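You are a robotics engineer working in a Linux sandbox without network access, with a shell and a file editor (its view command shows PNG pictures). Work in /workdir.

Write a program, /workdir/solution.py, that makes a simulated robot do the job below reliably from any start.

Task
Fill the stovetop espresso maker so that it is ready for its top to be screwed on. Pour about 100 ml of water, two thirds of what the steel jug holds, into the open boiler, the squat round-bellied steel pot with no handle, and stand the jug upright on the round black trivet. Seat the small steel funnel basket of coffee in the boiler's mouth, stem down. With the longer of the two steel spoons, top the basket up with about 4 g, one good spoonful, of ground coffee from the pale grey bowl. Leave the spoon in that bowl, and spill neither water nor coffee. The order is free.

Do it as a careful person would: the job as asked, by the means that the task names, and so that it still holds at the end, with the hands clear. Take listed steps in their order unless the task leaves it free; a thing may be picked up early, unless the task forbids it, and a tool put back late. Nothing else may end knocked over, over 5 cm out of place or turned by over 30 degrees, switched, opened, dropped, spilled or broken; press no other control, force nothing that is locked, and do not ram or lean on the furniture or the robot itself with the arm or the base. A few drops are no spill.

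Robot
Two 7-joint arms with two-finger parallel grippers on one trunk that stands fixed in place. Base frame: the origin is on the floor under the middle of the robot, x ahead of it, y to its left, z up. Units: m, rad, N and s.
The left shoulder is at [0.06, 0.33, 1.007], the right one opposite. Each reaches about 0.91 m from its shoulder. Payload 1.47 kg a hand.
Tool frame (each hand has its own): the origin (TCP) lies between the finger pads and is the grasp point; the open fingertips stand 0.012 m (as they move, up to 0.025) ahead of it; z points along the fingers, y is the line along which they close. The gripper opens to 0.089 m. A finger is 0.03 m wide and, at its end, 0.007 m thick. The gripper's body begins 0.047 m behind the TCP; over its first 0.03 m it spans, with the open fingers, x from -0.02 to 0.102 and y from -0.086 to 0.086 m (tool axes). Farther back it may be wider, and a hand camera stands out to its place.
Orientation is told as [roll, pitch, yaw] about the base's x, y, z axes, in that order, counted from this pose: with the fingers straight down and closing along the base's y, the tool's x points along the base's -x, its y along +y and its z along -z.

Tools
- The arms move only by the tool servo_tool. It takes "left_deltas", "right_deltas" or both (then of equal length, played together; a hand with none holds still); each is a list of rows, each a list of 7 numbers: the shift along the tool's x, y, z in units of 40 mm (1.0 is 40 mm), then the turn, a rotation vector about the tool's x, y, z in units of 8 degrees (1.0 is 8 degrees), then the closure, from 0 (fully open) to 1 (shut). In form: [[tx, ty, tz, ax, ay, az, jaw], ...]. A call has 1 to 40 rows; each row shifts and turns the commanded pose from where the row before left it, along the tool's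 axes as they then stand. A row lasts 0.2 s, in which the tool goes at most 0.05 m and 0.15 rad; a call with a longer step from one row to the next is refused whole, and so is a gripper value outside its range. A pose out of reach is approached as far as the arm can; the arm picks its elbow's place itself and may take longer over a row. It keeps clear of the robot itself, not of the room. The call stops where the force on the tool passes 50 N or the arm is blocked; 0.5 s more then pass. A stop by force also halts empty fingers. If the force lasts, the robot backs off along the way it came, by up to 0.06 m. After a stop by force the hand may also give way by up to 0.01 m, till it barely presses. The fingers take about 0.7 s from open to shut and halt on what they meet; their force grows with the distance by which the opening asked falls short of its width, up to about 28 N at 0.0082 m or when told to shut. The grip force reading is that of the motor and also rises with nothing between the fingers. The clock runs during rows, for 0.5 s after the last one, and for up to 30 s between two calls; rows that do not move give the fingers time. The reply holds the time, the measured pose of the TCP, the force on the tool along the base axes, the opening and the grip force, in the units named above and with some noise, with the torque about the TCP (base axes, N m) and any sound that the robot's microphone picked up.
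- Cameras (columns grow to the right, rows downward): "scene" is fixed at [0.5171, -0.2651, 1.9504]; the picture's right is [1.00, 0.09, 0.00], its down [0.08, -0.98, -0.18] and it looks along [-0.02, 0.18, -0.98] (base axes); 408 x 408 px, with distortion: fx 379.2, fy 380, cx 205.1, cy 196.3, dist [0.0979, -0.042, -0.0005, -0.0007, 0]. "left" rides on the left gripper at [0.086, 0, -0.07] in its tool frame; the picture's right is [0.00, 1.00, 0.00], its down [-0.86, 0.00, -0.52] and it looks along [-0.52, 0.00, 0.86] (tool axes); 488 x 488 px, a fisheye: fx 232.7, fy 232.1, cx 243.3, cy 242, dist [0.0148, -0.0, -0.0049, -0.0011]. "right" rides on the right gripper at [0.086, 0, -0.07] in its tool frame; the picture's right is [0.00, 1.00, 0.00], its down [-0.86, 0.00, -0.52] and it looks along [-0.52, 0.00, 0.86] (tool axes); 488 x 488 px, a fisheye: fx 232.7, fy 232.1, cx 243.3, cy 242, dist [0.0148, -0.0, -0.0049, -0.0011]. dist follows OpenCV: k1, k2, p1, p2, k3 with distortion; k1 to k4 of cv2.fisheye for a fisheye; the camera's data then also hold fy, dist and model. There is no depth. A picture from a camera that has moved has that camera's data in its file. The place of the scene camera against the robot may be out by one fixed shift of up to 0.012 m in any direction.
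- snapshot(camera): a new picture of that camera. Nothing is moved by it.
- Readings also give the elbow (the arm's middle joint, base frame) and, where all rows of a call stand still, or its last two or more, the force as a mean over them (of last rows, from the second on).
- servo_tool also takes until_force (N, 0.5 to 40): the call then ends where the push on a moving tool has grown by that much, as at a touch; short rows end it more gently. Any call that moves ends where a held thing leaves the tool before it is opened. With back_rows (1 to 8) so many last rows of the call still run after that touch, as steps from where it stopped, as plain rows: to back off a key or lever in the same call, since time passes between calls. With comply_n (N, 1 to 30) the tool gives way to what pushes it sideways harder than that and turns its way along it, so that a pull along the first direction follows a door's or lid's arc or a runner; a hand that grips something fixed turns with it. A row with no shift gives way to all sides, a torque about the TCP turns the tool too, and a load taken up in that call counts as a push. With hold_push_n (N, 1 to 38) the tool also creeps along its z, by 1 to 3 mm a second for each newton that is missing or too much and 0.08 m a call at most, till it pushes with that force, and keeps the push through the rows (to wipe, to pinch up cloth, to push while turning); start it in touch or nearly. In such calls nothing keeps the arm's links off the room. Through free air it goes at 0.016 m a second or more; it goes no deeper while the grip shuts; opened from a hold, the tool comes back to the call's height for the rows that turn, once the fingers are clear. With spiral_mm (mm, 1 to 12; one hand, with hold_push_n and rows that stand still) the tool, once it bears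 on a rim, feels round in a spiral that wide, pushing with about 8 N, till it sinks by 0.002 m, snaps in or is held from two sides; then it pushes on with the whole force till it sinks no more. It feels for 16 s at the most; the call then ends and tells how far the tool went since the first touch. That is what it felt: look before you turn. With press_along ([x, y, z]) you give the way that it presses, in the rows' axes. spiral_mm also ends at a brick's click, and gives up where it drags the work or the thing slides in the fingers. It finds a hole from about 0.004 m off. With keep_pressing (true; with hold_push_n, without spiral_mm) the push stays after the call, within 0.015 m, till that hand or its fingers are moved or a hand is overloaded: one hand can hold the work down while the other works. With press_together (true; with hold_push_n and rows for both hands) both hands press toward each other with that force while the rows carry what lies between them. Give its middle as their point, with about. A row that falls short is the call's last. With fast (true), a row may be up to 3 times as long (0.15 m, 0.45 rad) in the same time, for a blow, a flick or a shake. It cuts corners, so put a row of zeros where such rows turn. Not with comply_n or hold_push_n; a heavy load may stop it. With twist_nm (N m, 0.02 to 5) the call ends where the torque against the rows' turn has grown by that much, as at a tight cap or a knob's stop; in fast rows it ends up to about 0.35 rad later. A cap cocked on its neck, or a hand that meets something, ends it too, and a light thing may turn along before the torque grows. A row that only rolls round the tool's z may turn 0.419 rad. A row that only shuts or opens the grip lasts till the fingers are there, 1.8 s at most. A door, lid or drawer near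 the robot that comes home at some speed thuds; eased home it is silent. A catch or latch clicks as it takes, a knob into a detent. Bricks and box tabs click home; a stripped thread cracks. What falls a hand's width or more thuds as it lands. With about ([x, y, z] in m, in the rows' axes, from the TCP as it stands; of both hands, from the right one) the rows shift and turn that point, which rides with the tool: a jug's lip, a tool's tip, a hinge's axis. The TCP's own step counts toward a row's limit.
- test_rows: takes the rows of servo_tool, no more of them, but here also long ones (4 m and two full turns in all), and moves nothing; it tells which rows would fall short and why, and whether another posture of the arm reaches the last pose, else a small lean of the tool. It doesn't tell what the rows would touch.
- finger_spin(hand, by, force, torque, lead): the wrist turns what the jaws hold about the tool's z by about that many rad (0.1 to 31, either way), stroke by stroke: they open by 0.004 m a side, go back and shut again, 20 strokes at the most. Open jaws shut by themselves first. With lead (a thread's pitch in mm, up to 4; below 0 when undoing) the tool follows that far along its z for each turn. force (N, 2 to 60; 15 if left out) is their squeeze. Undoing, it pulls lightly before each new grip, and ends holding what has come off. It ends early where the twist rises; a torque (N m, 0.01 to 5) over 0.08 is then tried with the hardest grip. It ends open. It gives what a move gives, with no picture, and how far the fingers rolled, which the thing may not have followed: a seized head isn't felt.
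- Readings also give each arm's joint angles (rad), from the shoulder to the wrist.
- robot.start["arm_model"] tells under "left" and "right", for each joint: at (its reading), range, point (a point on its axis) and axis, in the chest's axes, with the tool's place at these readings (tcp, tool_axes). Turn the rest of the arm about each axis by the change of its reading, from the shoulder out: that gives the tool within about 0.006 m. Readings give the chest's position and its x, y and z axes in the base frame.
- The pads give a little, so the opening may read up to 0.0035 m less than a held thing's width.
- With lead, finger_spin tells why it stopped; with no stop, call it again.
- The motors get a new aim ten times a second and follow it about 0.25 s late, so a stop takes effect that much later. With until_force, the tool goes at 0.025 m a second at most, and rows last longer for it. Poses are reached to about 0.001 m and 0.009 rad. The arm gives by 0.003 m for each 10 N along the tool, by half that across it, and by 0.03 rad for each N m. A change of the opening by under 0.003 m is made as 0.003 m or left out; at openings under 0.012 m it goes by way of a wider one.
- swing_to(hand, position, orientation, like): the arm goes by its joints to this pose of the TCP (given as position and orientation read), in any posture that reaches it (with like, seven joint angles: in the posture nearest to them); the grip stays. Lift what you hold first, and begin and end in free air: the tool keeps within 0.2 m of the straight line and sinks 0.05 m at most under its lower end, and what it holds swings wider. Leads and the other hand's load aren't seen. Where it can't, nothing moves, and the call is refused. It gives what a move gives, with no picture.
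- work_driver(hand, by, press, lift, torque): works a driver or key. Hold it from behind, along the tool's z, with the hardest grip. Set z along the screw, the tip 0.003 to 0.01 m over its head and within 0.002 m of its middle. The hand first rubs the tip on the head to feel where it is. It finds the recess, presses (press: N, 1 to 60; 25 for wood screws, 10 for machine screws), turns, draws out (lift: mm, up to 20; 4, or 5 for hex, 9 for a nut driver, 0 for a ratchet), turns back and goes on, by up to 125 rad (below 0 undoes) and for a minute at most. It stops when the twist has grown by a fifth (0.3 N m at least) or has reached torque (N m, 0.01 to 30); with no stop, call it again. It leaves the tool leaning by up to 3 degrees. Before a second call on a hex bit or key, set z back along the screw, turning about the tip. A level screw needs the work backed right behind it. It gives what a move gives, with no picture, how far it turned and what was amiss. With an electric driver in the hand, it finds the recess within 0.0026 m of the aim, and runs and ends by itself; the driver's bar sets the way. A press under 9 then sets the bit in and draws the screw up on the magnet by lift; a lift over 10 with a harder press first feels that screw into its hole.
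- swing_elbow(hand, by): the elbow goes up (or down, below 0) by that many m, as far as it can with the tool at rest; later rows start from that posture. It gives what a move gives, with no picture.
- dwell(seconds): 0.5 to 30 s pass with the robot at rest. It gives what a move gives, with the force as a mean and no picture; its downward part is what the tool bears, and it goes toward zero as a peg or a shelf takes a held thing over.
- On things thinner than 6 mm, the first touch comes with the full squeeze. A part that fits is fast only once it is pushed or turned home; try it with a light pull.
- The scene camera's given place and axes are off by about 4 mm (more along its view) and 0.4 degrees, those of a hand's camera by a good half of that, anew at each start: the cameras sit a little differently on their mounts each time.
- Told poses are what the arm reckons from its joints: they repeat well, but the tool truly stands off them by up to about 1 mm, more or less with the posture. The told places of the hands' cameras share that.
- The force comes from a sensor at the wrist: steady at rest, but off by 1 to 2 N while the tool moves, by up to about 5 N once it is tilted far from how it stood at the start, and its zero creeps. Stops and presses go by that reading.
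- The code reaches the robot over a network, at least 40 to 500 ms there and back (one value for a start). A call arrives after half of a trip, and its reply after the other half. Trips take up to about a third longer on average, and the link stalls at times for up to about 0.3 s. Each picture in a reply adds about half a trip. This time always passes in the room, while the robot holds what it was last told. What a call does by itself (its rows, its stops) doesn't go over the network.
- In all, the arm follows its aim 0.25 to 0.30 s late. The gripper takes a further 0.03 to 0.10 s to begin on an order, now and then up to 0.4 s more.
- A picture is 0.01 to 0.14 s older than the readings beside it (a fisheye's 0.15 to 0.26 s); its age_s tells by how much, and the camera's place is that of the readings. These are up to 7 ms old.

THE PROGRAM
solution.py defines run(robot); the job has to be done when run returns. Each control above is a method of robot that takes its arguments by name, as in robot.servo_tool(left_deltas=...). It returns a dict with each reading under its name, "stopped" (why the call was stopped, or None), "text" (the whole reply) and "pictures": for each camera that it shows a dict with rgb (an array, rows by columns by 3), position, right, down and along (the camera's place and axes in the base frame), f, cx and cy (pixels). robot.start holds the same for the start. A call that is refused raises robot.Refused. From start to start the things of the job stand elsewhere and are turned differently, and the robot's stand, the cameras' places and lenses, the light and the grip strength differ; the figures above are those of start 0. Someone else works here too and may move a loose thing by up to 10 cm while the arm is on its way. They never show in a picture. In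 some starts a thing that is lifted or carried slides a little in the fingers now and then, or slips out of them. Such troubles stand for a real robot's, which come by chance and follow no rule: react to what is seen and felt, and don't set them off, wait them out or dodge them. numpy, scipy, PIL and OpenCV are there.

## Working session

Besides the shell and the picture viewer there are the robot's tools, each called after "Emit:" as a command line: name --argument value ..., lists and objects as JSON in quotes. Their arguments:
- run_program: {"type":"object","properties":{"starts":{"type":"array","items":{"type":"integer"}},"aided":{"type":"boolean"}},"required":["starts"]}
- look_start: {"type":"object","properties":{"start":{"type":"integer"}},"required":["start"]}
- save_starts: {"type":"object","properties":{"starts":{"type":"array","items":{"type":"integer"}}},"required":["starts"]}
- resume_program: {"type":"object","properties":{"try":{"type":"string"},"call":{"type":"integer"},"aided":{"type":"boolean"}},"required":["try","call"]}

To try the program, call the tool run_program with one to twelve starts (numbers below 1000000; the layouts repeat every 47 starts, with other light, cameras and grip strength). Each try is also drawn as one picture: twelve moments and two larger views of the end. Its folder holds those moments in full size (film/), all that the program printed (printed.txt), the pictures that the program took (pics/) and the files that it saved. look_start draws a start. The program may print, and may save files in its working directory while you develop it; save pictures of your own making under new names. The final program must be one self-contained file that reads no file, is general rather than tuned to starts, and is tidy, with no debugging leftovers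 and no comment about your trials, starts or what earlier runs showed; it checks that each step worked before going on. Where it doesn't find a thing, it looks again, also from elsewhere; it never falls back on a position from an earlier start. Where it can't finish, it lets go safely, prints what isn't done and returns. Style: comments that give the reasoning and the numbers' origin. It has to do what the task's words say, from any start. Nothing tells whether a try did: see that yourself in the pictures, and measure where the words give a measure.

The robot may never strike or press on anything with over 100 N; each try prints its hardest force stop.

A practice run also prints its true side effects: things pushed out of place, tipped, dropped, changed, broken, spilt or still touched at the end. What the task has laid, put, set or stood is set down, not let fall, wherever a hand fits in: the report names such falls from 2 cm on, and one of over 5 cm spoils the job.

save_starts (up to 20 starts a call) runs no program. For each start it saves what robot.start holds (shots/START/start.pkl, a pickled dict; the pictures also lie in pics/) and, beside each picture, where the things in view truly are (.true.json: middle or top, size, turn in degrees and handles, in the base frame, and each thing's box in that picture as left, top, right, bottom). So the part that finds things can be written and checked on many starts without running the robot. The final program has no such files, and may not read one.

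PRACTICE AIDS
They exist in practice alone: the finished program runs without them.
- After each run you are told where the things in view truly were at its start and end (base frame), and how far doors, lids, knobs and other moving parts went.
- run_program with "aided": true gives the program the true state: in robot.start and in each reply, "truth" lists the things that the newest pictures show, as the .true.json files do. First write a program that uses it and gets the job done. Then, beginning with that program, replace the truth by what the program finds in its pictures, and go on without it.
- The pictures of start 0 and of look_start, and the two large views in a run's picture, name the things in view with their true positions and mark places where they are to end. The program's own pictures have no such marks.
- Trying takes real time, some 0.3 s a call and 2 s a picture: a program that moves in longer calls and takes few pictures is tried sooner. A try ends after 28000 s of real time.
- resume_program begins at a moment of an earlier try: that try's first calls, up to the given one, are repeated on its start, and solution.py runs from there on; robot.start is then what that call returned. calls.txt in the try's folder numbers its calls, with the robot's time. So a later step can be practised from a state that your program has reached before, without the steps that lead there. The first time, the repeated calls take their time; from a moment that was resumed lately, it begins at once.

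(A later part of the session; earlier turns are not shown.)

Emit:
run_program --starts '[91,185,232,167,168,169,170,171,172,173,174,175]'

```text
start 91: the program ran to its end; ended at 628 s after 419 calls; force stops 0; side effects: none; picture: runs/077_start91/film.png
truly, at the start (base frame, m): steel milk jug middle [0.427, -0.233, 0.965], turned 7.0 degrees; espresso maker boiler middle [0.542, -0.08, 0.944], turned -79.0 degrees; trivet top [0.674, -0.314, 0.928], turned 38.0 degrees; coffee funnel basket middle [0.343, 0.366, 0.931], turned 165.0 degrees; moka pot top [0.542, -0.08, 0.914], turned -79.0 degrees; spoon middle [0.714, -0.058, 0.921], turned 89.0 degrees; cereal bowl middle [0.684, 0.281, 0.942], turned -96.0 degrees
truly, at the end (base frame, m): steel milk jug middle [0.661, -0.326, 0.983], turned -136.0 degrees; espresso maker boiler middle [0.542, -0.08, 0.944], turned -79.0 degrees; trivet top [0.674, -0.314, 0.928], turned 38.0 degrees; coffee funnel basket middle [0.542, -0.08, 0.948], turned 76.0 degrees; spoon middle [0.663, 0.241, 0.967], turned 62.0 degrees; cereal bowl middle [0.684, 0.281, 0.942], turned -96.0 degrees
truly, parts that move: espresso maker lid turns from 0 (shut) to 108 (open) degrees: -0 at the start, -0 to -0 on the way, -0 at the end; cloth cupboard drawer slides from 0 (shut) to 475 (open) mm: 0 at the start, 0 to 0 on the way, 0 at the end; swing-top jar lid turns from 0 (shut) to 192 (open) degrees: 192 at the start, 192 to 192 on the way, 192 at the end; swing-top jar clasp turns from 0 (shut) to 75 (open) degrees: 33 at the start, 33 to 33 on the way, 33 at the end
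Setback: the right hand was stopped: stopped in row 7 (right hand): the held thing left the tool; the commanded pose is now the measured one.
Setback: the left hand was stopped: stopped in row 7 (left hand): the held thing left the tool; the commanded pose is now the measured one.
Setback: the left hand fell short.
The espresso maker is ready for its top, with about 103 ml of water in it.

start 185: the program ran to its end; ended at 545 s after 301 calls; force stops 0; side effects: none; picture: runs/077_start185/film.png
truly, at the start (base frame, m): steel milk jug middle [0.427, -0.233, 0.965], turned 7.0 degrees; espresso maker boiler middle [0.542, -0.08, 0.944], turned -79.0 degrees; trivet top [0.674, -0.314, 0.928], turned 38.0 degrees; coffee funnel basket middle [0.343, 0.366, 0.931], turned 165.0 degrees; moka pot top [0.542, -0.08, 0.914], turned -79.0 degrees; spoon middle [0.714, -0.058, 0.921], turned 89.0 degrees; cereal bowl middle [0.684, 0.281, 0.942], turned -96.0 degrees
truly, at the end (base frame, m): steel milk jug middle [0.667, -0.329, 0.983], turned -121.0 degrees; espresso maker boiler middle [0.542, -0.081, 0.944], turned -79.0 degrees; trivet top [0.674, -0.314, 0.928], turned 38.0 degrees; coffee funnel basket middle [0.542, -0.081, 0.948], turned 63.0 degrees; spoon middle [0.652, 0.249, 0.968], turned 47.0 degrees; cereal bowl middle [0.684, 0.281, 0.942], turned -97.0 degrees
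truly, parts that move: espresso maker lid turns from 0 (shut) to 108 (open) degrees: -0 at the start, -0 to -0 on the way, -0 at the end; cloth cupboard drawer slides from 0 (shut) to 475 (open) mm: 0 at the start, 0 to 0 on the way, 0 at the end; swing-top jar lid turns from 0 (shut) to 192 (open) degrees: 192 at the start, 192 to 192 on the way, 192 at the end; swing-top jar clasp turns from 0 (shut) to 75 (open) degrees: 33 at the start, 33 to 33 on the way, 33 at the end
The espresso maker is ready for its top, with about 102 ml of water in it.

start 232: the program ran to its end; ended at 484 s after 301 calls; force stops 0; side effects: none; picture: runs/077_start232/film.png
truly, at the start (base frame, m): steel milk jug middle [0.427, -0.233, 0.965], turned 7.0 degrees; espresso maker boiler middle [0.542, -0.08, 0.944], turned -79.0 degrees; trivet top [0.674, -0.314, 0.928], turned 38.0 degrees; coffee funnel basket middle [0.343, 0.366, 0.931], turned 165.0 degrees; moka pot top [0.542, -0.08, 0.914], turned -79.0 degrees; spoon middle [0.714, -0.058, 0.921], turned 89.0 degrees; cereal bowl middle [0.684, 0.281, 0.942], turned -96.0 degrees
truly, at the end (base frame, m): steel milk jug middle [0.664, -0.325, 0.983], turned -122.0 degrees; espresso maker boiler middle [0.541, -0.081, 0.944], turned -80.0 degrees; trivet top [0.674, -0.314, 0.928], turned 38.0 degrees; coffee funnel basket middle [0.541, -0.081, 0.948], turned 67.0 degrees; moka pot top [0.541, -0.081, 0.914], turned -80.0 degrees; spoon middle [0.651, 0.247, 0.968], turned 49.0 degrees; cereal bowl middle [0.684, 0.281, 0.942], turned -96.0 degrees; oven mode dial middle [0.325, 0.37, 0.802], turned to 0.0 degrees (shut 0.0, open 270.0)
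truly, parts that move: espresso maker lid turns from 0 (shut) to 108 (open) degrees: -0 at the start, -0 to -0 on the way, -0 at the end; cloth cupboard drawer slides from 0 (shut) to 475 (open) mm: 0 at the start, 0 to 0 on the way, 0 at the end; swing-top jar lid turns from 0 (shut) to 192 (open) degrees: 192 at the start, 192 to 192 on the way, 192 at the end; swing-top jar clasp turns from 0 (shut) to 75 (open) degrees: 33 at the start, 33 to 33 on the way, 33 at the end; oven mode dial turns from 0 (shut) to 270 (open) degrees: 0 at the start, 0 to 0 on the way, 0 at the end
The espresso maker is ready for its top, with about 102 ml of water in it.

start 167: the program ran to its end; ended at 375 s after 228 calls; force stops 0; side effects: none; picture: runs/077_start167/film.png
truly, at the start (base frame, m): steel milk jug middle [0.488, -0.315, 0.965], turned 122.0 degrees; espresso maker boiler middle [0.372, 0.063, 0.944], turned 16.0 degrees; trivet top [0.674, -0.362, 0.928], turned -97.0 degrees; coffee funnel basket middle [0.444, 0.204, 0.941], turned -23.0 degrees; moka pot top [0.372, 0.063, 0.914], turned 16.0 degrees; spoon middle [0.636, -0.115, 0.921], turned -74.0 degrees; cereal bowl middle [0.706, 0.109, 0.942], turned 126.0 degrees
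truly, at the end (base frame, m): steel milk jug middle [0.656, -0.363, 0.983], turned -166.0 degrees; espresso maker boiler middle [0.372, 0.063, 0.944], turned 16.0 degrees; trivet top [0.674, -0.362, 0.928], turned -97.0 degrees; coffee funnel basket middle [0.372, 0.063, 0.948], turned -30.0 degrees; moka pot top [0.372, 0.063, 0.914], turned 16.0 degrees; spoon middle [0.696, 0.152, 0.968], turned -73.0 degrees; cereal bowl middle [0.706, 0.109, 0.942], turned 126.0 degrees
truly, parts that move: espresso maker lid turns from 0 (shut) to 108 (open) degrees: -0 at the start, -0 to -0 on the way, -0 at the end; cloth cupboard drawer slides from 0 (shut) to 475 (open) mm: 0 at the start, 0 to 0 on the way, 0 at the end; swing-top jar clasp turns from 0 (shut) to 75 (open) degrees: 33 at the start, 33 to 33 on the way, 33 at the end; swing-top jar lid turns from 0 (shut) to 192 (open) degrees: 192 at the start, 192 to 192 on the way, 192 at the end
The espresso maker is ready for its top, with about 99 ml of water in it.

start 168: the program ran to its end; ended at 394 s after 235 calls; force stops 0; side effects: none; picture: runs/077_start168/film.png
truly, at the start (base frame, m): steel milk jug middle [0.403, 0.045, 0.965], turned 173.0 degrees; espresso maker boiler middle [0.548, 0.117, 0.945], turned -90.0 degrees; trivet top [0.603, -0.336, 0.928], turned 52.0 degrees; coffee funnel basket middle [0.493, 0.395, 0.941], turned 131.0 degrees; moka pot top [0.549, 0.117, 0.915], turned -90.0 degrees; spoon middle [0.801, -0.09, 0.921], turned 125.0 degrees; cereal bowl middle [0.688, 0.273, 0.942], turned -128.0 degrees
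truly, at the end (base frame, m): steel milk jug middle [0.584, -0.33, 0.983], turned 165.0 degrees; espresso maker boiler middle [0.547, 0.117, 0.945], turned -90.0 degrees; trivet top [0.603, -0.336, 0.928], turned 52.0 degrees; coffee funnel basket middle [0.548, 0.118, 0.949], turned 105.0 degrees; moka pot top [0.548, 0.117, 0.915], turned -90.0 degrees; spoon middle [0.647, 0.249, 0.968], turned 33.0 degrees; cereal bowl middle [0.688, 0.273, 0.942], turned -128.0 degrees; trivet middle [0.603, -0.336, 0.919], turned 52.0 degrees
truly, parts that move: espresso maker lid turns from 0 (shut) to 108 (open) degrees: -0 at the start, -0 to -0 on the way, -0 at the end; cloth cupboard drawer slides from 0 (shut) to 475 (open) mm: 0 at the start, 0 to 0 on the way, 0 at the end; rear right ring knob turns from 0 (shut) to 285 (open) degrees: 0 at the start, 0 to 0 on the way, 0 at the end; front right ring knob turns from 0 (shut) to 285 (open) degrees: 0 at the start, 0 to 0 on the way, 0 at the end; swing-top jar clasp turns from 0 (shut) to 75 (open) degrees: 33 at the start, 33 to 33 on the way, 33 at the end; swing-top jar lid turns from 0 (shut) to 192 (open) degrees: 192 at the start, 192 to 192 on the way, 192 at the end
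The espresso maker is ready for its top, with about 99 ml of water in it.

start 169: the program ran to its end; ended at 420 s after 277 calls; force stops 0; side effects: none; picture: runs/077_start169/film.png
truly, at the start (base frame, m): steel milk jug middle [0.491, -0.351, 0.965], turned 70.0 degrees; espresso maker boiler middle [0.381, 0.001, 0.944], turned -156.0 degrees; trivet top [0.698, -0.38, 0.928], turned -5.0 degrees; coffee funnel basket middle [0.509, 0.361, 0.941], turned -95.0 degrees; moka pot top [0.381, 0.001, 0.914], turned -156.0 degrees; spoon middle [0.786, -0.135, 0.921], turned 21.0 degrees; cereal bowl middle [0.667, 0.223, 0.942], turned 125.0 degrees
truly, at the end (base frame, m): steel milk jug middle [0.68, -0.386, 0.983], turned -166.0 degrees; espresso maker boiler middle [0.381, 0.001, 0.944], turned -156.0 degrees; trivet top [0.698, -0.38, 0.928], turned -5.0 degrees; coffee funnel basket middle [0.381, 0.001, 0.948], turned -134.0 degrees; moka pot top [0.381, 0.001, 0.914], turned -156.0 degrees; spoon middle [0.635, 0.255, 0.968], turned -48.0 degrees; cereal bowl middle [0.667, 0.223, 0.942], turned 125.0 degrees
truly, parts that move: espresso maker lid turns from 0 (shut) to 108 (open) degrees: -0 at the start, -0 to -0 on the way, -0 at the end; cloth cupboard drawer slides from 0 (shut) to 475 (open) mm: 0 at the start, 0 to 0 on the way, 0 at the end; oven temperature dial turns from 0 (shut) to 260 (open) degrees: 0 at the start, 0 to 0 on the way, 0 at the end; oven mode dial turns from 0 (shut) to 270 (open) degrees: 0 at the start, 0 to 0 on the way, 0 at the end; swing-top jar clasp turns from 0 (shut) to 75 (open) degrees: 33 at the start, 33 to 33 on the way, 33 at the end; swing-top jar lid turns from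 0 (shut) to 192 (open) degrees: 192 at the start, 192 to 192 on the way, 192 at the end
Setback: the left hand fell short.
The espresso maker is ready for its top, with about 100 ml of water in it.

start 170: the program ran to its end; ended at 555 s after 306 calls; force stops 0; side effects: none; picture: runs/077_start170/film.png
truly, at the start (base frame, m): steel milk jug middle [0.386, -0.112, 0.965], turned 99.0 degrees; espresso maker boiler middle [0.431, 0.098, 0.944], turned -73.0 degrees; trivet top [0.626, -0.346, 0.928], turned 52.0 degrees; coffee funnel basket middle [0.496, 0.372, 0.941], turned 44.0 degrees; moka pot top [0.431, 0.098, 0.914], turned -73.0 degrees; spoon middle [0.845, -0.079, 0.921], turned 133.0 degrees; cereal bowl middle [0.758, 0.167, 0.942], turned 120.0 degrees
truly, at the end (base frame, m): steel milk jug middle [0.61, -0.347, 0.983], turned -163.0 degrees; espresso maker boiler middle [0.431, 0.098, 0.944], turned -72.0 degrees; trivet top [0.626, -0.346, 0.928], turned 52.0 degrees; coffee funnel basket middle [0.431, 0.098, 0.948], turned -2.0 degrees; moka pot top [0.431, 0.098, 0.914], turned -72.0 degrees; spoon middle [0.731, 0.212, 0.968], turned -60.0 degrees; cereal bowl middle [0.758, 0.167, 0.942], turned 120.0 degrees
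truly, parts that move: espresso maker lid turns from 0 (shut) to 108 (open) degrees: -0 at the start, -0 to -0 on the way, -0 at the end; cloth cupboard drawer slides from 0 (shut) to 475 (open) mm: 0 at the start, 0 to 0 on the way, 0 at the end; rear right ring knob turns from 0 (shut) to 285 (open) degrees: 0 at the start, 0 to 0 on the way, 0 at the end; front right ring knob turns from 0 (shut) to 285 (open) degrees: 0 at the start, 0 to 0 on the way, 0 at the end; swing-top jar clasp turns from 0 (shut) to 75 (open) degrees: 33 at the start, 33 to 33 on the way, 33 at the end; swing-top jar lid turns from 0 (shut) to 192 (open) degrees: 192 at the start, 192 to 192 on the way, 192 at the end
Setback: the left hand was stopped: stopped in row 5 (left hand): the held thing left the tool; the commanded pose is now the measured one.
The espresso maker is ready for its top, with about 99 ml of water in it.

start 171: the program ran to its end; ended at 367 s after 228 calls; force stops 0; side effects: none; picture: runs/077_start171/film.png
truly, at the start (base frame, m): steel milk jug middle [0.358, -0.184, 0.965], turned 127.0 degrees; espresso maker boiler middle [0.437, 0.13, 0.944], turned 89.0 degrees; trivet top [0.615, -0.292, 0.928], turned -53.0 degrees; coffee funnel basket middle [0.346, 0.423, 0.941], turned 124.0 degrees; moka pot top [0.437, 0.13, 0.914], turned 89.0 degrees; spoon middle [0.786, 0.023, 0.921], turned -66.0 degrees; cereal bowl middle [0.693, 0.298, 0.942], turned -141.0 degrees; trivet middle [0.615, -0.292, 0.919], turned -53.0 degrees
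truly, at the end (base frame, m): steel milk jug middle [0.599, -0.3, 0.983], turned -167.0 degrees; espresso maker boiler middle [0.437, 0.13, 0.944], turned 89.0 degrees; trivet top [0.615, -0.292, 0.928], turned -53.0 degrees; coffee funnel basket middle [0.437, 0.131, 0.948], turned 93.0 degrees; moka pot top [0.437, 0.13, 0.914], turned 89.0 degrees; spoon middle [0.669, 0.337, 0.968], turned -61.0 degrees; cereal bowl middle [0.693, 0.298, 0.942], turned -141.0 degrees
truly, parts that move: espresso maker lid turns from 0 (shut) to 108 (open) degrees: -0 at the start, -0 to -0 on the way, -0 at the end; cloth cupboard drawer slides from 0 (shut) to 475 (open) mm: 0 at the start, 0 to 0 on the way, 0 at the end; rear right ring knob turns from 0 (shut) to 285 (open) degrees: 0 at the start, 0 to 0 on the way, 0 at the end; swing-top jar clasp turns from 0 (shut) to 75 (open) degrees: 33 at the start, 33 to 33 on the way, 33 at the end; front right ring knob turns from 0 (shut) to 285 (open) degrees: 0 at the start, 0 to 0 on the way, 0 at the end
The espresso maker is ready for its top, with about 100 ml of water in it.

start 172: the program ran to its end; ended at 399 s after 259 calls; force stops 0; side effects: none; picture: runs/077_start172/film.png
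truly, at the start (base frame, m): steel milk jug middle [0.416, -0.354, 0.965], turned 156.0 degrees; espresso maker boiler middle [0.433, 0.011, 0.944], turned 159.0 degrees; trivet top [0.644, -0.332, 0.928], turned 10.0 degrees; coffee funnel basket middle [0.306, -0.007, 0.941], turned 125.0 degrees; moka pot top [0.433, 0.011, 0.914], turned 159.0 degrees; spoon middle [0.711, -0.119, 0.921], turned 154.0 degrees; cereal bowl middle [0.612, 0.144, 0.942], turned -152.0 degrees
truly, at the end (base frame, m): steel milk jug middle [0.624, -0.33, 0.983], turned -179.0 degrees; espresso maker boiler middle [0.433, 0.011, 0.944], turned 159.0 degrees; trivet top [0.644, -0.332, 0.928], turned 10.0 degrees; coffee funnel basket middle [0.433, 0.01, 0.948], turned 143.0 degrees; moka pot top [0.433, 0.011, 0.914], turned 159.0 degrees; spoon middle [0.602, 0.187, 0.968], turned -76.0 degrees; cereal bowl middle [0.612, 0.144, 0.942], turned -152.0 degrees; sponge middle [0.61, -0.58, 0.926]
truly, parts that move: espresso maker lid turns from 0 (shut) to 108 (open) degrees: -0 at the start, -0 to -0 on the way, -0 at the end; swing-top jar clasp turns from 0 (shut) to 75 (open) degrees: 33 at the start, 33 to 33 on the way, 33 at the end; oven temperature dial turns from 0 (shut) to 260 (open) degrees: 0 at the start, 0 to 0 on the way, 0 at the end; oven mode dial turns from 0 (shut) to 270 (open) degrees: 0 at the start, 0 to 0 on the way, 0 at the end; front right ring knob turns from 0 (shut) to 285 (open) degrees: 0 at the start, 0 to 0 on the way, 0 at the end; rear right ring knob turns from 0 (shut) to 285 (open) degrees: 0 at the start, 0 to 0 on the way, 0 at the end; swing-top jar lid turns from 0 (shut) to 192 (open) degrees: 192 at the start, 192 to 192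 on the way, 192 at the end
The espresso maker is ready for its top, with about 100 ml of water in it.

start 173: the program ran to its end; ended at 446 s after 257 calls; force stops 0; side effects: none; picture: runs/077_start173/film.png
truly, at the start (base frame, m): steel milk jug middle [0.319, -0.136, 0.965], turned -4.0 degrees; espresso maker boiler middle [0.416, 0.023, 0.944], turned 125.0 degrees; trivet top [0.568, -0.378, 0.928], turned 9.0 degrees; coffee funnel basket middle [0.381, 0.367, 0.941], turned 35.0 degrees; moka pot top [0.416, 0.023, 0.914], turned 125.0 degrees; spoon middle [0.645, -0.019, 0.921], turned 172.0 degrees; cereal bowl middle [0.691, 0.201, 0.942], turned -15.0 degrees
truly, at the end (base frame, m): steel milk jug middle [0.549, -0.374, 0.983], turned 180.0 degrees; espresso maker boiler middle [0.416, 0.023, 0.944], turned 125.0 degrees; trivet top [0.568, -0.378, 0.928], turned 9.0 degrees; coffee funnel basket middle [0.416, 0.023, 0.948], turned -45.0 degrees; moka pot top [0.416, 0.023, 0.914], turned 125.0 degrees; spoon middle [0.659, 0.233, 0.969], turned -44.0 degrees; cereal bowl middle [0.691, 0.201, 0.942], turned -15.0 degrees; trivet middle [0.568, -0.378, 0.919], turned 9.0 degrees; sponge middle [0.61, -0.58, 0.926]
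truly, parts that move: espresso maker lid turns from 0 (shut) to 108 (open) degrees: -0 at the start, -0 to -0 on the way, -0 at the end; rear right ring knob turns from 0 (shut) to 285 (open) degrees: 0 at the start, 0 to 0 on the way, 0 at the end; swing-top jar clasp turns from 0 (shut) to 75 (open) degrees: 33 at the start, 33 to 33 on the way, 33 at the end; swing-top jar lid turns from 0 (shut) to 192 (open) degrees: 192 at the start, 192 to 192 on the way, 192 at the end
The espresso maker is ready for its top, with about 102 ml of water in it.

start 174: the program ran to its end; ended at 410 s after 273 calls; force stops 0; side effects: none; picture: runs/077_start174/film.png
truly, at the start (base frame, m): steel milk jug middle [0.503, -0.278, 0.965], turned 152.0 degrees; espresso maker boiler middle [0.445, 0.134, 0.944], turned 16.0 degrees; trivet top [0.722, -0.24, 0.928], turned -83.0 degrees; coffee funnel basket middle [0.479, 0.359, 0.941], turned -18.0 degrees; moka pot top [0.445, 0.134, 0.914], turned 16.0 degrees; spoon middle [0.729, 0.135, 0.921], turned -168.0 degrees; cereal bowl middle [0.715, 0.304, 0.942], turned 14.0 degrees; oven temperature dial middle [0.375, 0.08, 0.802], turned to 0.0 degrees (shut 0.0, open 260.0)
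truly, at the end (base frame, m): steel milk jug middle [0.705, -0.23, 0.983], turned 150.0 degrees; espresso maker boiler middle [0.446, 0.134, 0.944], turned 16.0 degrees; trivet top [0.722, -0.24, 0.928], turned -83.0 degrees; coffee funnel basket middle [0.445, 0.135, 0.948], turned -60.0 degrees; moka pot top [0.446, 0.134, 0.914], turned 16.0 degrees; spoon middle [0.683, 0.336, 0.968], turned -43.0 degrees; cereal bowl middle [0.715, 0.304, 0.942], turned 14.0 degrees
truly, parts that move: oven temperature dial turns from 0 (shut) to 260 (open) degrees: 0 at the start, 0 to 0 on the way, 0 at the end; oven mode dial turns from 0 (shut) to 270 (open) degrees: 0 at the start, 0 to 0 on the way, 0 at the end; espresso maker lid turns from 0 (shut) to 108 (open) degrees: -0 at the start, -0 to -0 on the way, -0 at the end; cloth cupboard drawer slides from 0 (shut) to 475 (open) mm: 0 at the start, 0 to 0 on the way, 0 at the end; swing-top jar clasp turns from 0 (shut) to 75 (open) degrees: 33 at the start, 33 to 33 on the way, 33 at the end; swing-top jar lid turns from 0 (shut) to 192 (open) degrees: 192 at the start, 192 to 192 on the way, 192 at the end; oven door turns from 0 (shut) to 88 (open) degrees: -0 at the start, -0 to -0 on the way, -0 at the end
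The espresso maker is ready for its top, with about 99 ml of water in it.

start 175: the program ran to its end; ended at 400 s after 247 calls; force stops 0; side effects: none; picture: runs/077_start175/film.png
truly, at the start (base frame, m): steel milk jug middle [0.366, -0.212, 0.965], turned -167.0 degrees; espresso maker boiler middle [0.458, 0.077, 0.944], turned -120.0 degrees; trivet top [0.584, -0.345, 0.928], turned -86.0 degrees; coffee funnel basket middle [0.426, 0.349, 0.941], turned -66.0 degrees; moka pot top [0.458, 0.077, 0.914], turned -120.0 degrees; spoon middle [0.762, -0.049, 0.921], turned 169.0 degrees; cereal bowl middle [0.669, 0.156, 0.942], turned 2.0 degrees; trivet middle [0.584, -0.345, 0.919], turned -86.0 degrees
truly, at the end (base frame, m): steel milk jug middle [0.565, -0.345, 0.983], turned 180.0 degrees; espresso maker boiler middle [0.458, 0.077, 0.944], turned -121.0 degrees; trivet top [0.584, -0.345, 0.928], turned -86.0 degrees; coffee funnel basket middle [0.458, 0.077, 0.948], turned -82.0 degrees; moka pot top [0.458, 0.077, 0.914], turned -121.0 degrees; spoon middle [0.657, 0.201, 0.968], turned -73.0 degrees; cereal bowl middle [0.669, 0.156, 0.942], turned 2.0 degrees; sponge middle [0.61, -0.53, 0.926]; trivet middle [0.584, -0.345, 0.919], turned -86.0 degrees
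truly, parts that move: espresso maker lid turns from 0 (shut) to 108 (open) degrees: -0 at the start, -0 to -0 on the way, -0 at the end; cloth cupboard drawer slides from 0 (shut) to 475 (open) mm: 0 at the start, 0 to 0 on the way, 0 at the end; swing-top jar lid turns from 0 (shut) to 192 (open) degrees: 192 at the start, 192 to 192 on the way, 192 at the end; swing-top jar clasp turns from 0 (shut) to 75 (open) degrees: 33 at the start, 33 to 33 on the way, 33 at the end; rear right ring knob turns from 0 (shut) to 285 (open) degrees: 0 at the start, 0 to 0 on the way, 0 at the end; timer start key slides from 0 (shut) to 2 (open) mm: -0 at the start, -0 to -0 on the way, -0 at the end; rear left ring knob turns from 0 (shut) to 285 (open) degrees: 0 at the start, 0 to 0 on the way, 0 at the end
The espresso maker is ready for its top, with about 97 ml of water in it.
```

```bash
cd /workdir; ls runs/077_start91; ls runs/077_start91/film; python - <<'E'
import cv2,glob,numpy as np
rows=[]
for s in (91,185,232,167,168,169,170,171,172,173,174,175):
    fs=sorted(glob.glob(f'runs/077_start{s}/pics/*.png'),key=lambda f:int(f.split('/')[-1].split('_')[0]))[-7:]
    ims=[cv2.resize(cv2.imread(f)[60:380,84:404],(200,200),interpolation=cv2.INTER_AREA) for f in fs]
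    cv2.putText(ims[0],str(s),(3,18),0,0.6,(0,255,0),2); rows.append(np.hstack(ims))
cv2.imwrite('tmp/a.png',np.vstack(rows[:6])); cv2.imwrite('tmp/b.png',np.vstack(rows[6:]))
E
```

```text
calls.txt
film
film.png
pics
printed.txt
solution.py
00_0s.png
01_43s.png
02_81s.png
03_110s.png
04_145s.png
05_180s.png
06_223s.png
07_275s.png
08_341s.png
09_404s.png
10_507s.png
11_628s.png
```

View /workdir/tmp/a.png

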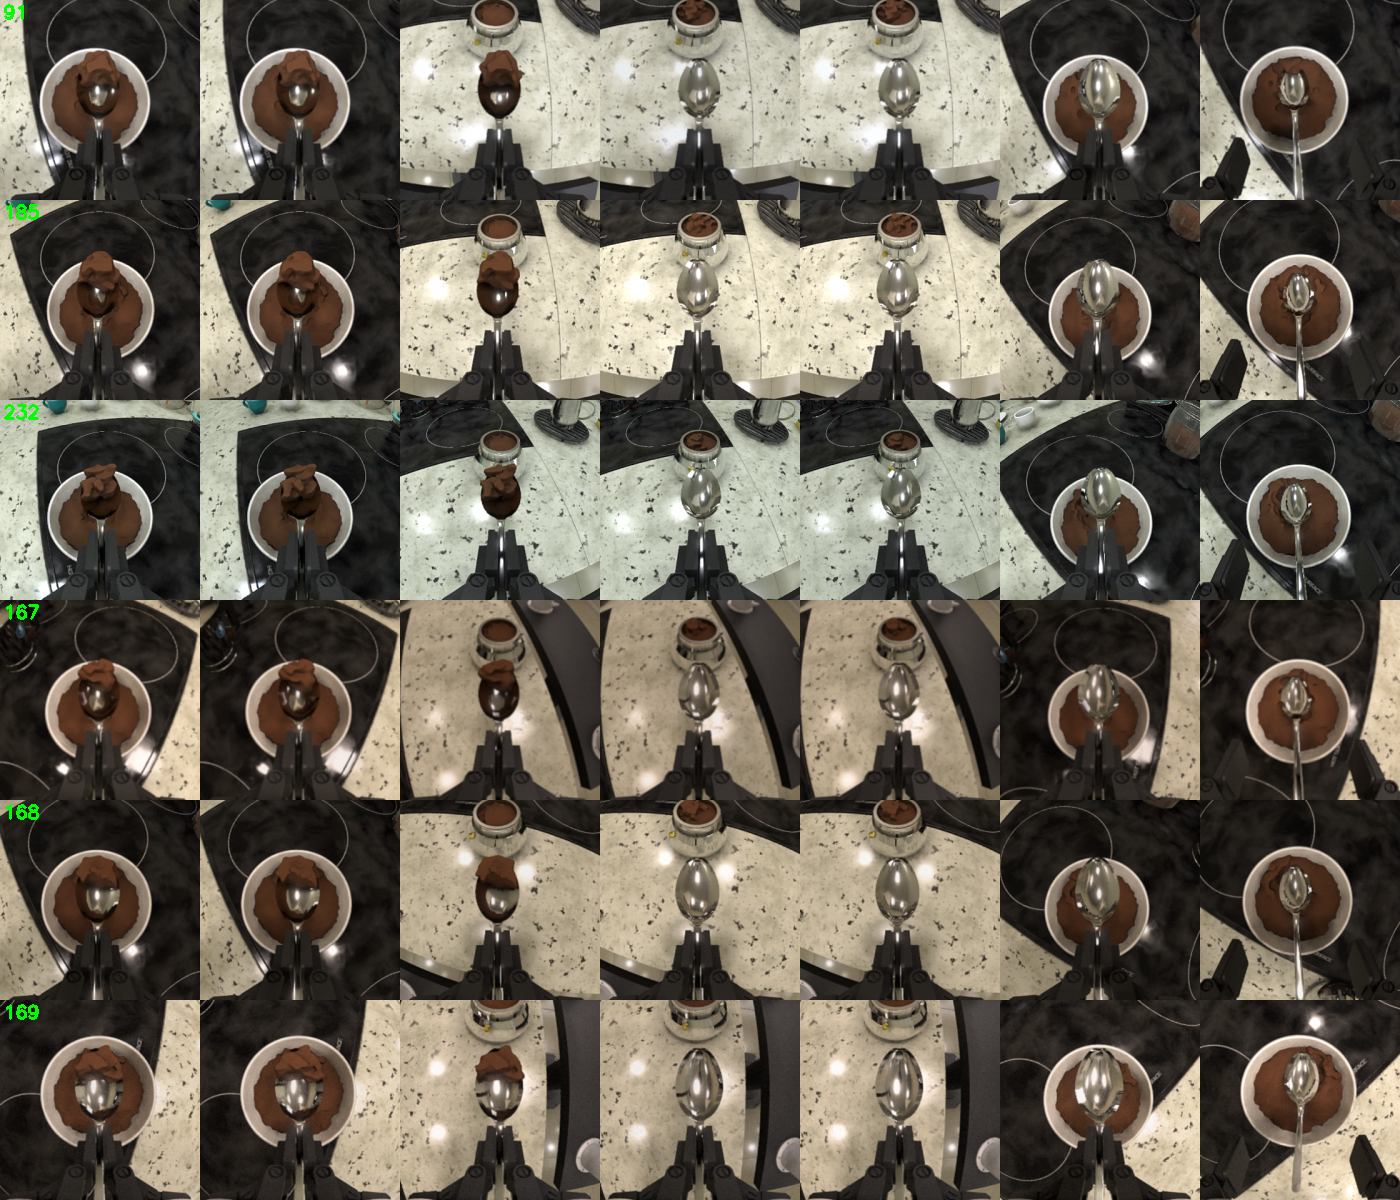

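View /workdir/tmp/b.png

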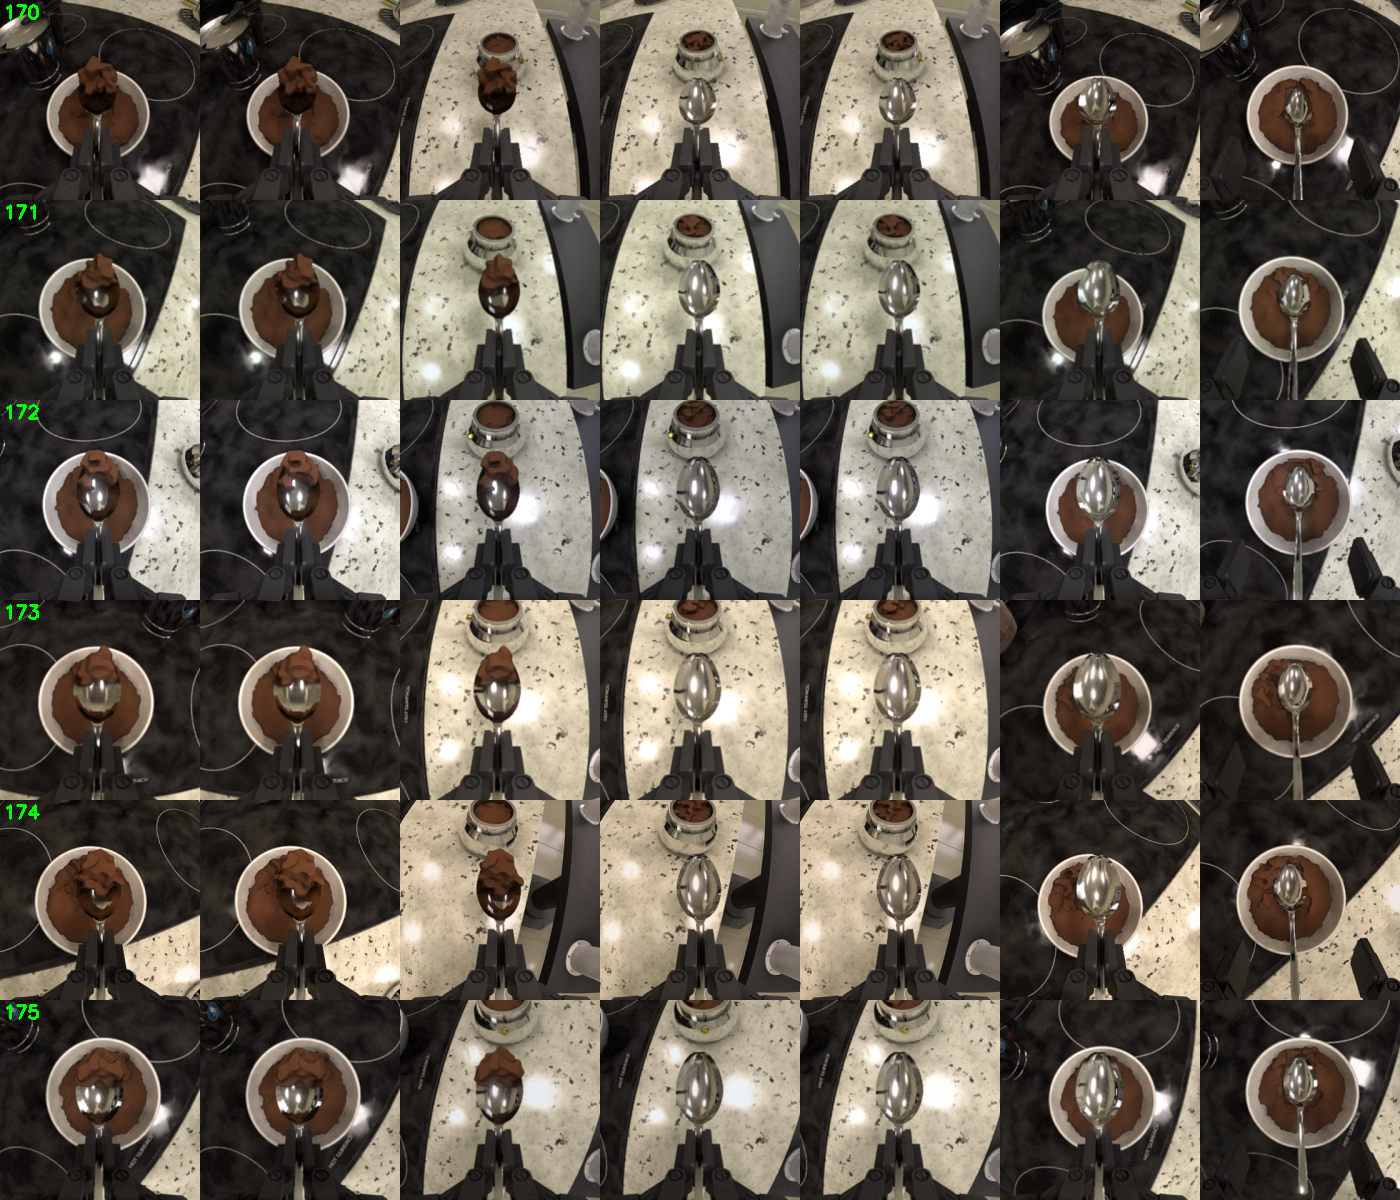

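View /workdir/runs/077_start91/film.png

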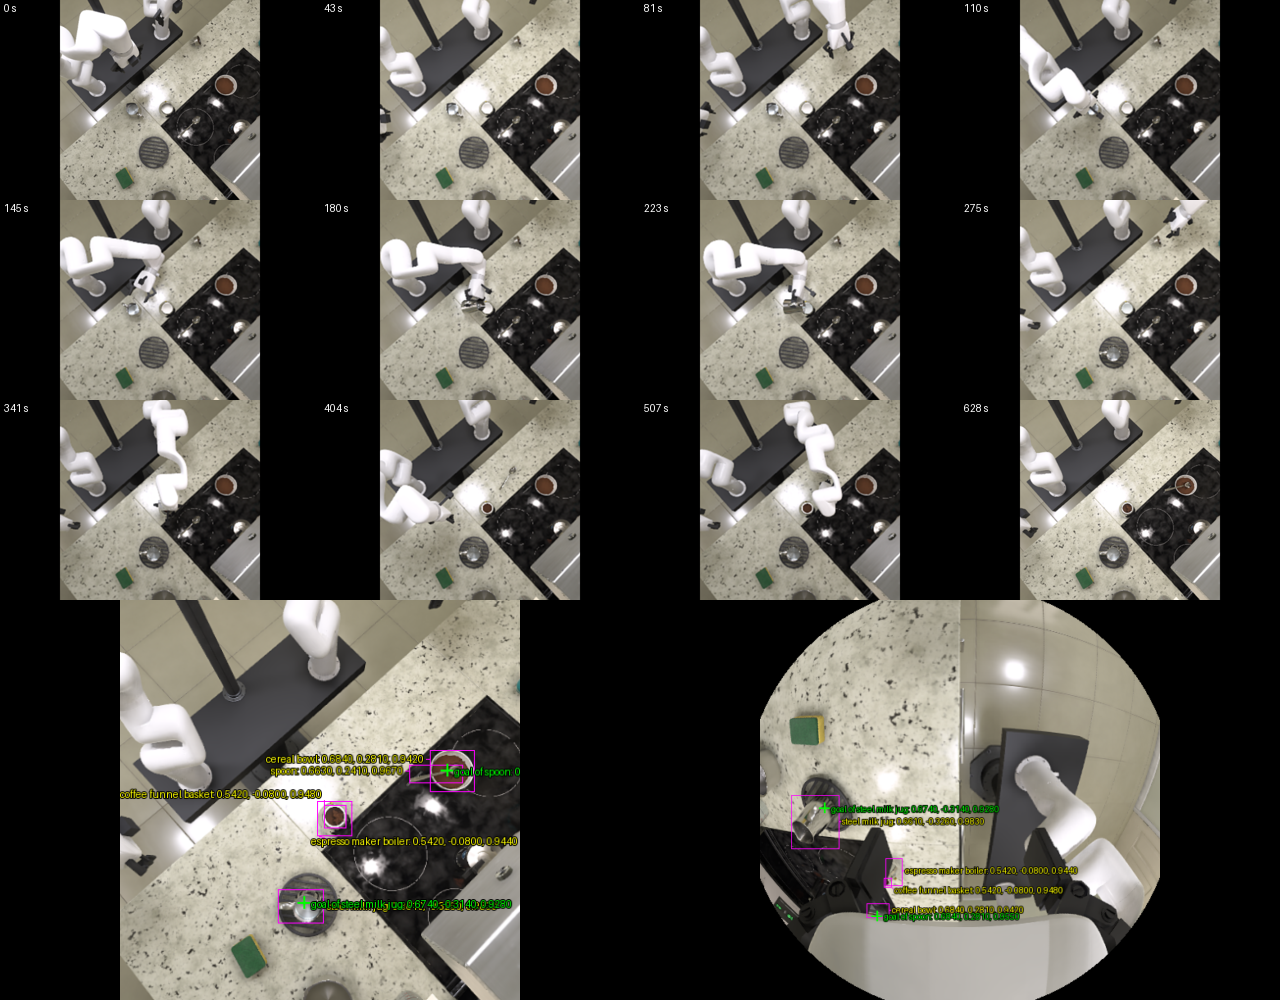

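```bash
cd /workdir; cat runs/077_start91/printed.txt; for s in 91 169 170; do echo; echo == $s; awk '{printf "%s%s", ($4=="snapshot"?"["$2"]":substr($4,1,2)), " "}' runs/077_start$s/calls.txt | sed 's/se /./g; s/te /t/g; s/sw /W/g; s/dw /d/g'; echo; ls runs/077_start$s/pics/*.png | xargs -n1 basename | sed 's/.png//' | tr '\n' ' '; done
```

```text
Setback: the right hand was stopped: stopped in row 7 (right hand): the held thing left the tool; the commanded pose is now the measured one.
Setback: the left hand was stopped: stopped in row 7 (left hand): the held thing left the tool; the commanded pose is now the measured one.
Setback: the left hand fell short.
The espresso maker is ready for its top, with about 103 ml of water in it.

== 91
WtWt[4.1] Wt[7.1] Wt[8.9] WtWt[14.0] Wt[17.0] Wt[19.6] WtWt[46.1] Wt[49.1] Wt[50.9] WtWt[57.5] Wt[60.5] Wt[62.3] WtWt[78.2] Wt[81.3] Wt[83.1] WtWt[90.3] Wt[93.4] Wt[95.2] Wt[109.8] .[111.7] .[113.2] ..t....d.d...Wt[142.6] .[144.8] .[146.9] ....[155.6] t...[164.9] .d.d.d.d.d.d[180.7] ..d[189.8] .d[194.3] d...d.d.d.d.d.d[215.3] ..d[225.0] .d[229.5] d...[240.1] t..[245.0] [245.3] .[248.9] ..d.d....[266.5] WtWt[272.6] .[274.6] .[276.7] .Wt[280.7] .[282.8] .[284.9] .......[294.0] t..[303.2] .[306.6] .......Wt[321.1] .[323.1] .Wt............Wt[350.2] .[352.1] .WtWt[361.7] .[364.2] .[366.8] .........Wt...WtWt[393.2] Wt[396.2] Wt[398.4] WtWt[404.4] Wt[407.1] Wt[408.9] WtWt[423.4] .[425.6] .[428.0] ........[439.5] [439.9] [440.0] t...Wt[450.5] Wt[453.1] Wt[455.4] WtWt[460.9] Wt[464.6] Wt[466.3] WtWt[484.0] .[486.3] .[488.9] ........[500.8] t..d.d....Wt[525.0] Wt[528.2] Wt[529.8] WtWt[535.7] Wt[538.5] Wt[540.2] WtWt[551.5] .[553.8] .[556.1] ........[567.6] [567.9] [568.0] t..[573.5] ..[582.1] [582.2] t..[588.2] ....[610.6] [610.8] t..[616.6] ....[624.0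] .Wt
000_left 000_right 000_scene 005_left 009_left 012_left 018_right 021_right 025_right 031_left 035_left 038_left 044_right 047_right 050_right 056_left 060_left 063_left 069_right 072_right 075_right 080_right 082_right 084_right 103_right 106_right 108_right 114_right 120_right 135_right 140_right 143_right 161_right 166_right 169_right 175_right 179_right 180_scene 182_right 193_right 198_left 201_left 203_left 207_left 209_left 211_left 220_left 224_left 227_left 237_left 240_left 259_left 261_left 268_right 270_right 272_right 292_left 295_left 298_left 304_right 307_right 310_right 315_left 317_left 320_left 329_left 330_left 331_left 339_left 342_left 345_left 350_right 353_right 356_right 362_left 364_left 366_left 375_left 389_left 392_left 395_left 401_right 404_right 407_right 412_left 414_left 416_left 426_left 427_left 428_left 432_left 435_left 436_left 440_left 446_left 447_left 451_left 456_left 
== 169
WtWt[3.7] Wt[6.8] Wt[8.5] WtWt[12.8] Wt[15.9] Wt[17.7] Wt[35.7] .[37.3] .[39.0] ..t....d.d...Wt[67.2] .[69.3] .[71.5] ....[80.2] t...[90.8] .d.d.d.d.d.d[106.5] ..d[114.9] .d[119.3] d...d.d.d.d.d.d[140.0] ..d[149.9] .d[154.2] d...[164.3] t..[170.2] [170.6] .[174.1] ..d.d....[190.5] WtWt[198.5] .[200.4] .[202.4] .......[212.0] t..[219.2] .[222.5] .......Wt[238.9] Wt[242.2] Wt[243.9] WtWt[251.7] Wt[254.6] Wt[256.3] Wt[264.1] .[266.0] .Wt............Wt[289.9] .[291.8] .WtWt[301.7] .[304.2] .[306.8] .........Wt.......WtWt[340.8] .[344.1] .[346.7] ........[358.2] [358.6] [358.7] t..[368.8] ..[377.3] [377.4] t..[381.9] ....[404.4] [404.5] t..[408.9] ....[416.2] .Wt
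000_left 000_right 000_scene 005_left 009_left 012_left 018_right 021_right 024_right 028_right 030_right 032_right 053_right 055_right 057_right 064_right 070_right 086_right 091_right 095_right 113_right 118_right 122_right 128_right 133_right 134_scene 136_right 148_right 153_left 155_left 158_left 166_left 171_left 173_left 184_left 188_left 191_left 197_right 200_right 203_right 206_right 209_right 228_right 230_right 237_right 239_right 241_right 266_left 268_left 270_left 280_left 281_left 282_left 286_left 290_left 291_left 295_left 301_left 302_left 306_left 311_left 
== 170
WtWt[4.7] Wt[8.7] Wt[11.5] WtWt[17.6] Wt[21.6] Wt[24.4] Wt[43.3] .[45.6] .[48.0] ..t....d.d...Wt[81.1] .[83.9] .[86.8] ....[97.2] t...[108.1] .d.d.d.d.d.d[127.5] ..d[137.0] .d[142.0] d...d.d.d.d.d.d[167.4] ..d[178.2] .d[183.2] d...[195.0] t..[202.3] [203.1] .[207.3] ..d.d....[226.5] WtWt[236.0] .[238.7] .[241.4] .......[252.8] t..[260.7] .[264.7] .......Wt[281.4] .[284.1] .Wt............Wt[317.2] .[319.8] .WtWt[331.3] .[334.3] .[337.2] ..Wt[343.9] .[347.1] .[350.3] .........Wt.......Wt[394.5] .[397.5] .[400.6] ..........Wt[423.2] Wt[427.6] Wt[430.2] WtWt[437.3] Wt[441.8] Wt[444.8] WtWt[464.7] .[467.6] .[470.7] ........[484.8] [485.5] [486.1] t..[493.2] ..[502.8] [503.3] t..[509.2] ....[533.3] [533.8] t..[539.7] ....[548.8] .Wt
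000_left 000_right 000_scene 005_left 009_left 012_left 018_right 022_right 025_right 029_right 031_right 034_right 054_right 057_right 059_right 066_right 073_right 089_right 094_right 098_right 116_right 121_right 125_right 131_right 136_right 137_scene 139_right 151_right 156_left 159_left 161_left 170_left 174_left 176_left 188_left 190_left 210_left 212_left 219_left 221_left 223_left 228_left 230_left 233_left 259_left 261_left 263_left 277_left 280_left 283_left 288_right 292_right 295_right 300_left 303_left 305_left 314_left 315_left 316_left 321_left 324_left 325_left 329_left 335_left 336_left 340_left 346_left 
```

```bash
cd /workdir && ls -la solution.py && python3 -m py_compile solution.py && wc -l solution.py && grep -n -i -E "open\(|pickle|\.save|imwrite|truth|TODO|debug" solution.py | head -20; ls -dt */ | head
```

```text
-rw-r--r-- 1 agent agent 83059 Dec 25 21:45 solution.py
1620 solution.py
__pycache__/
tmp/
runs/
dev/
shots/
src/
pics/
start0/
```

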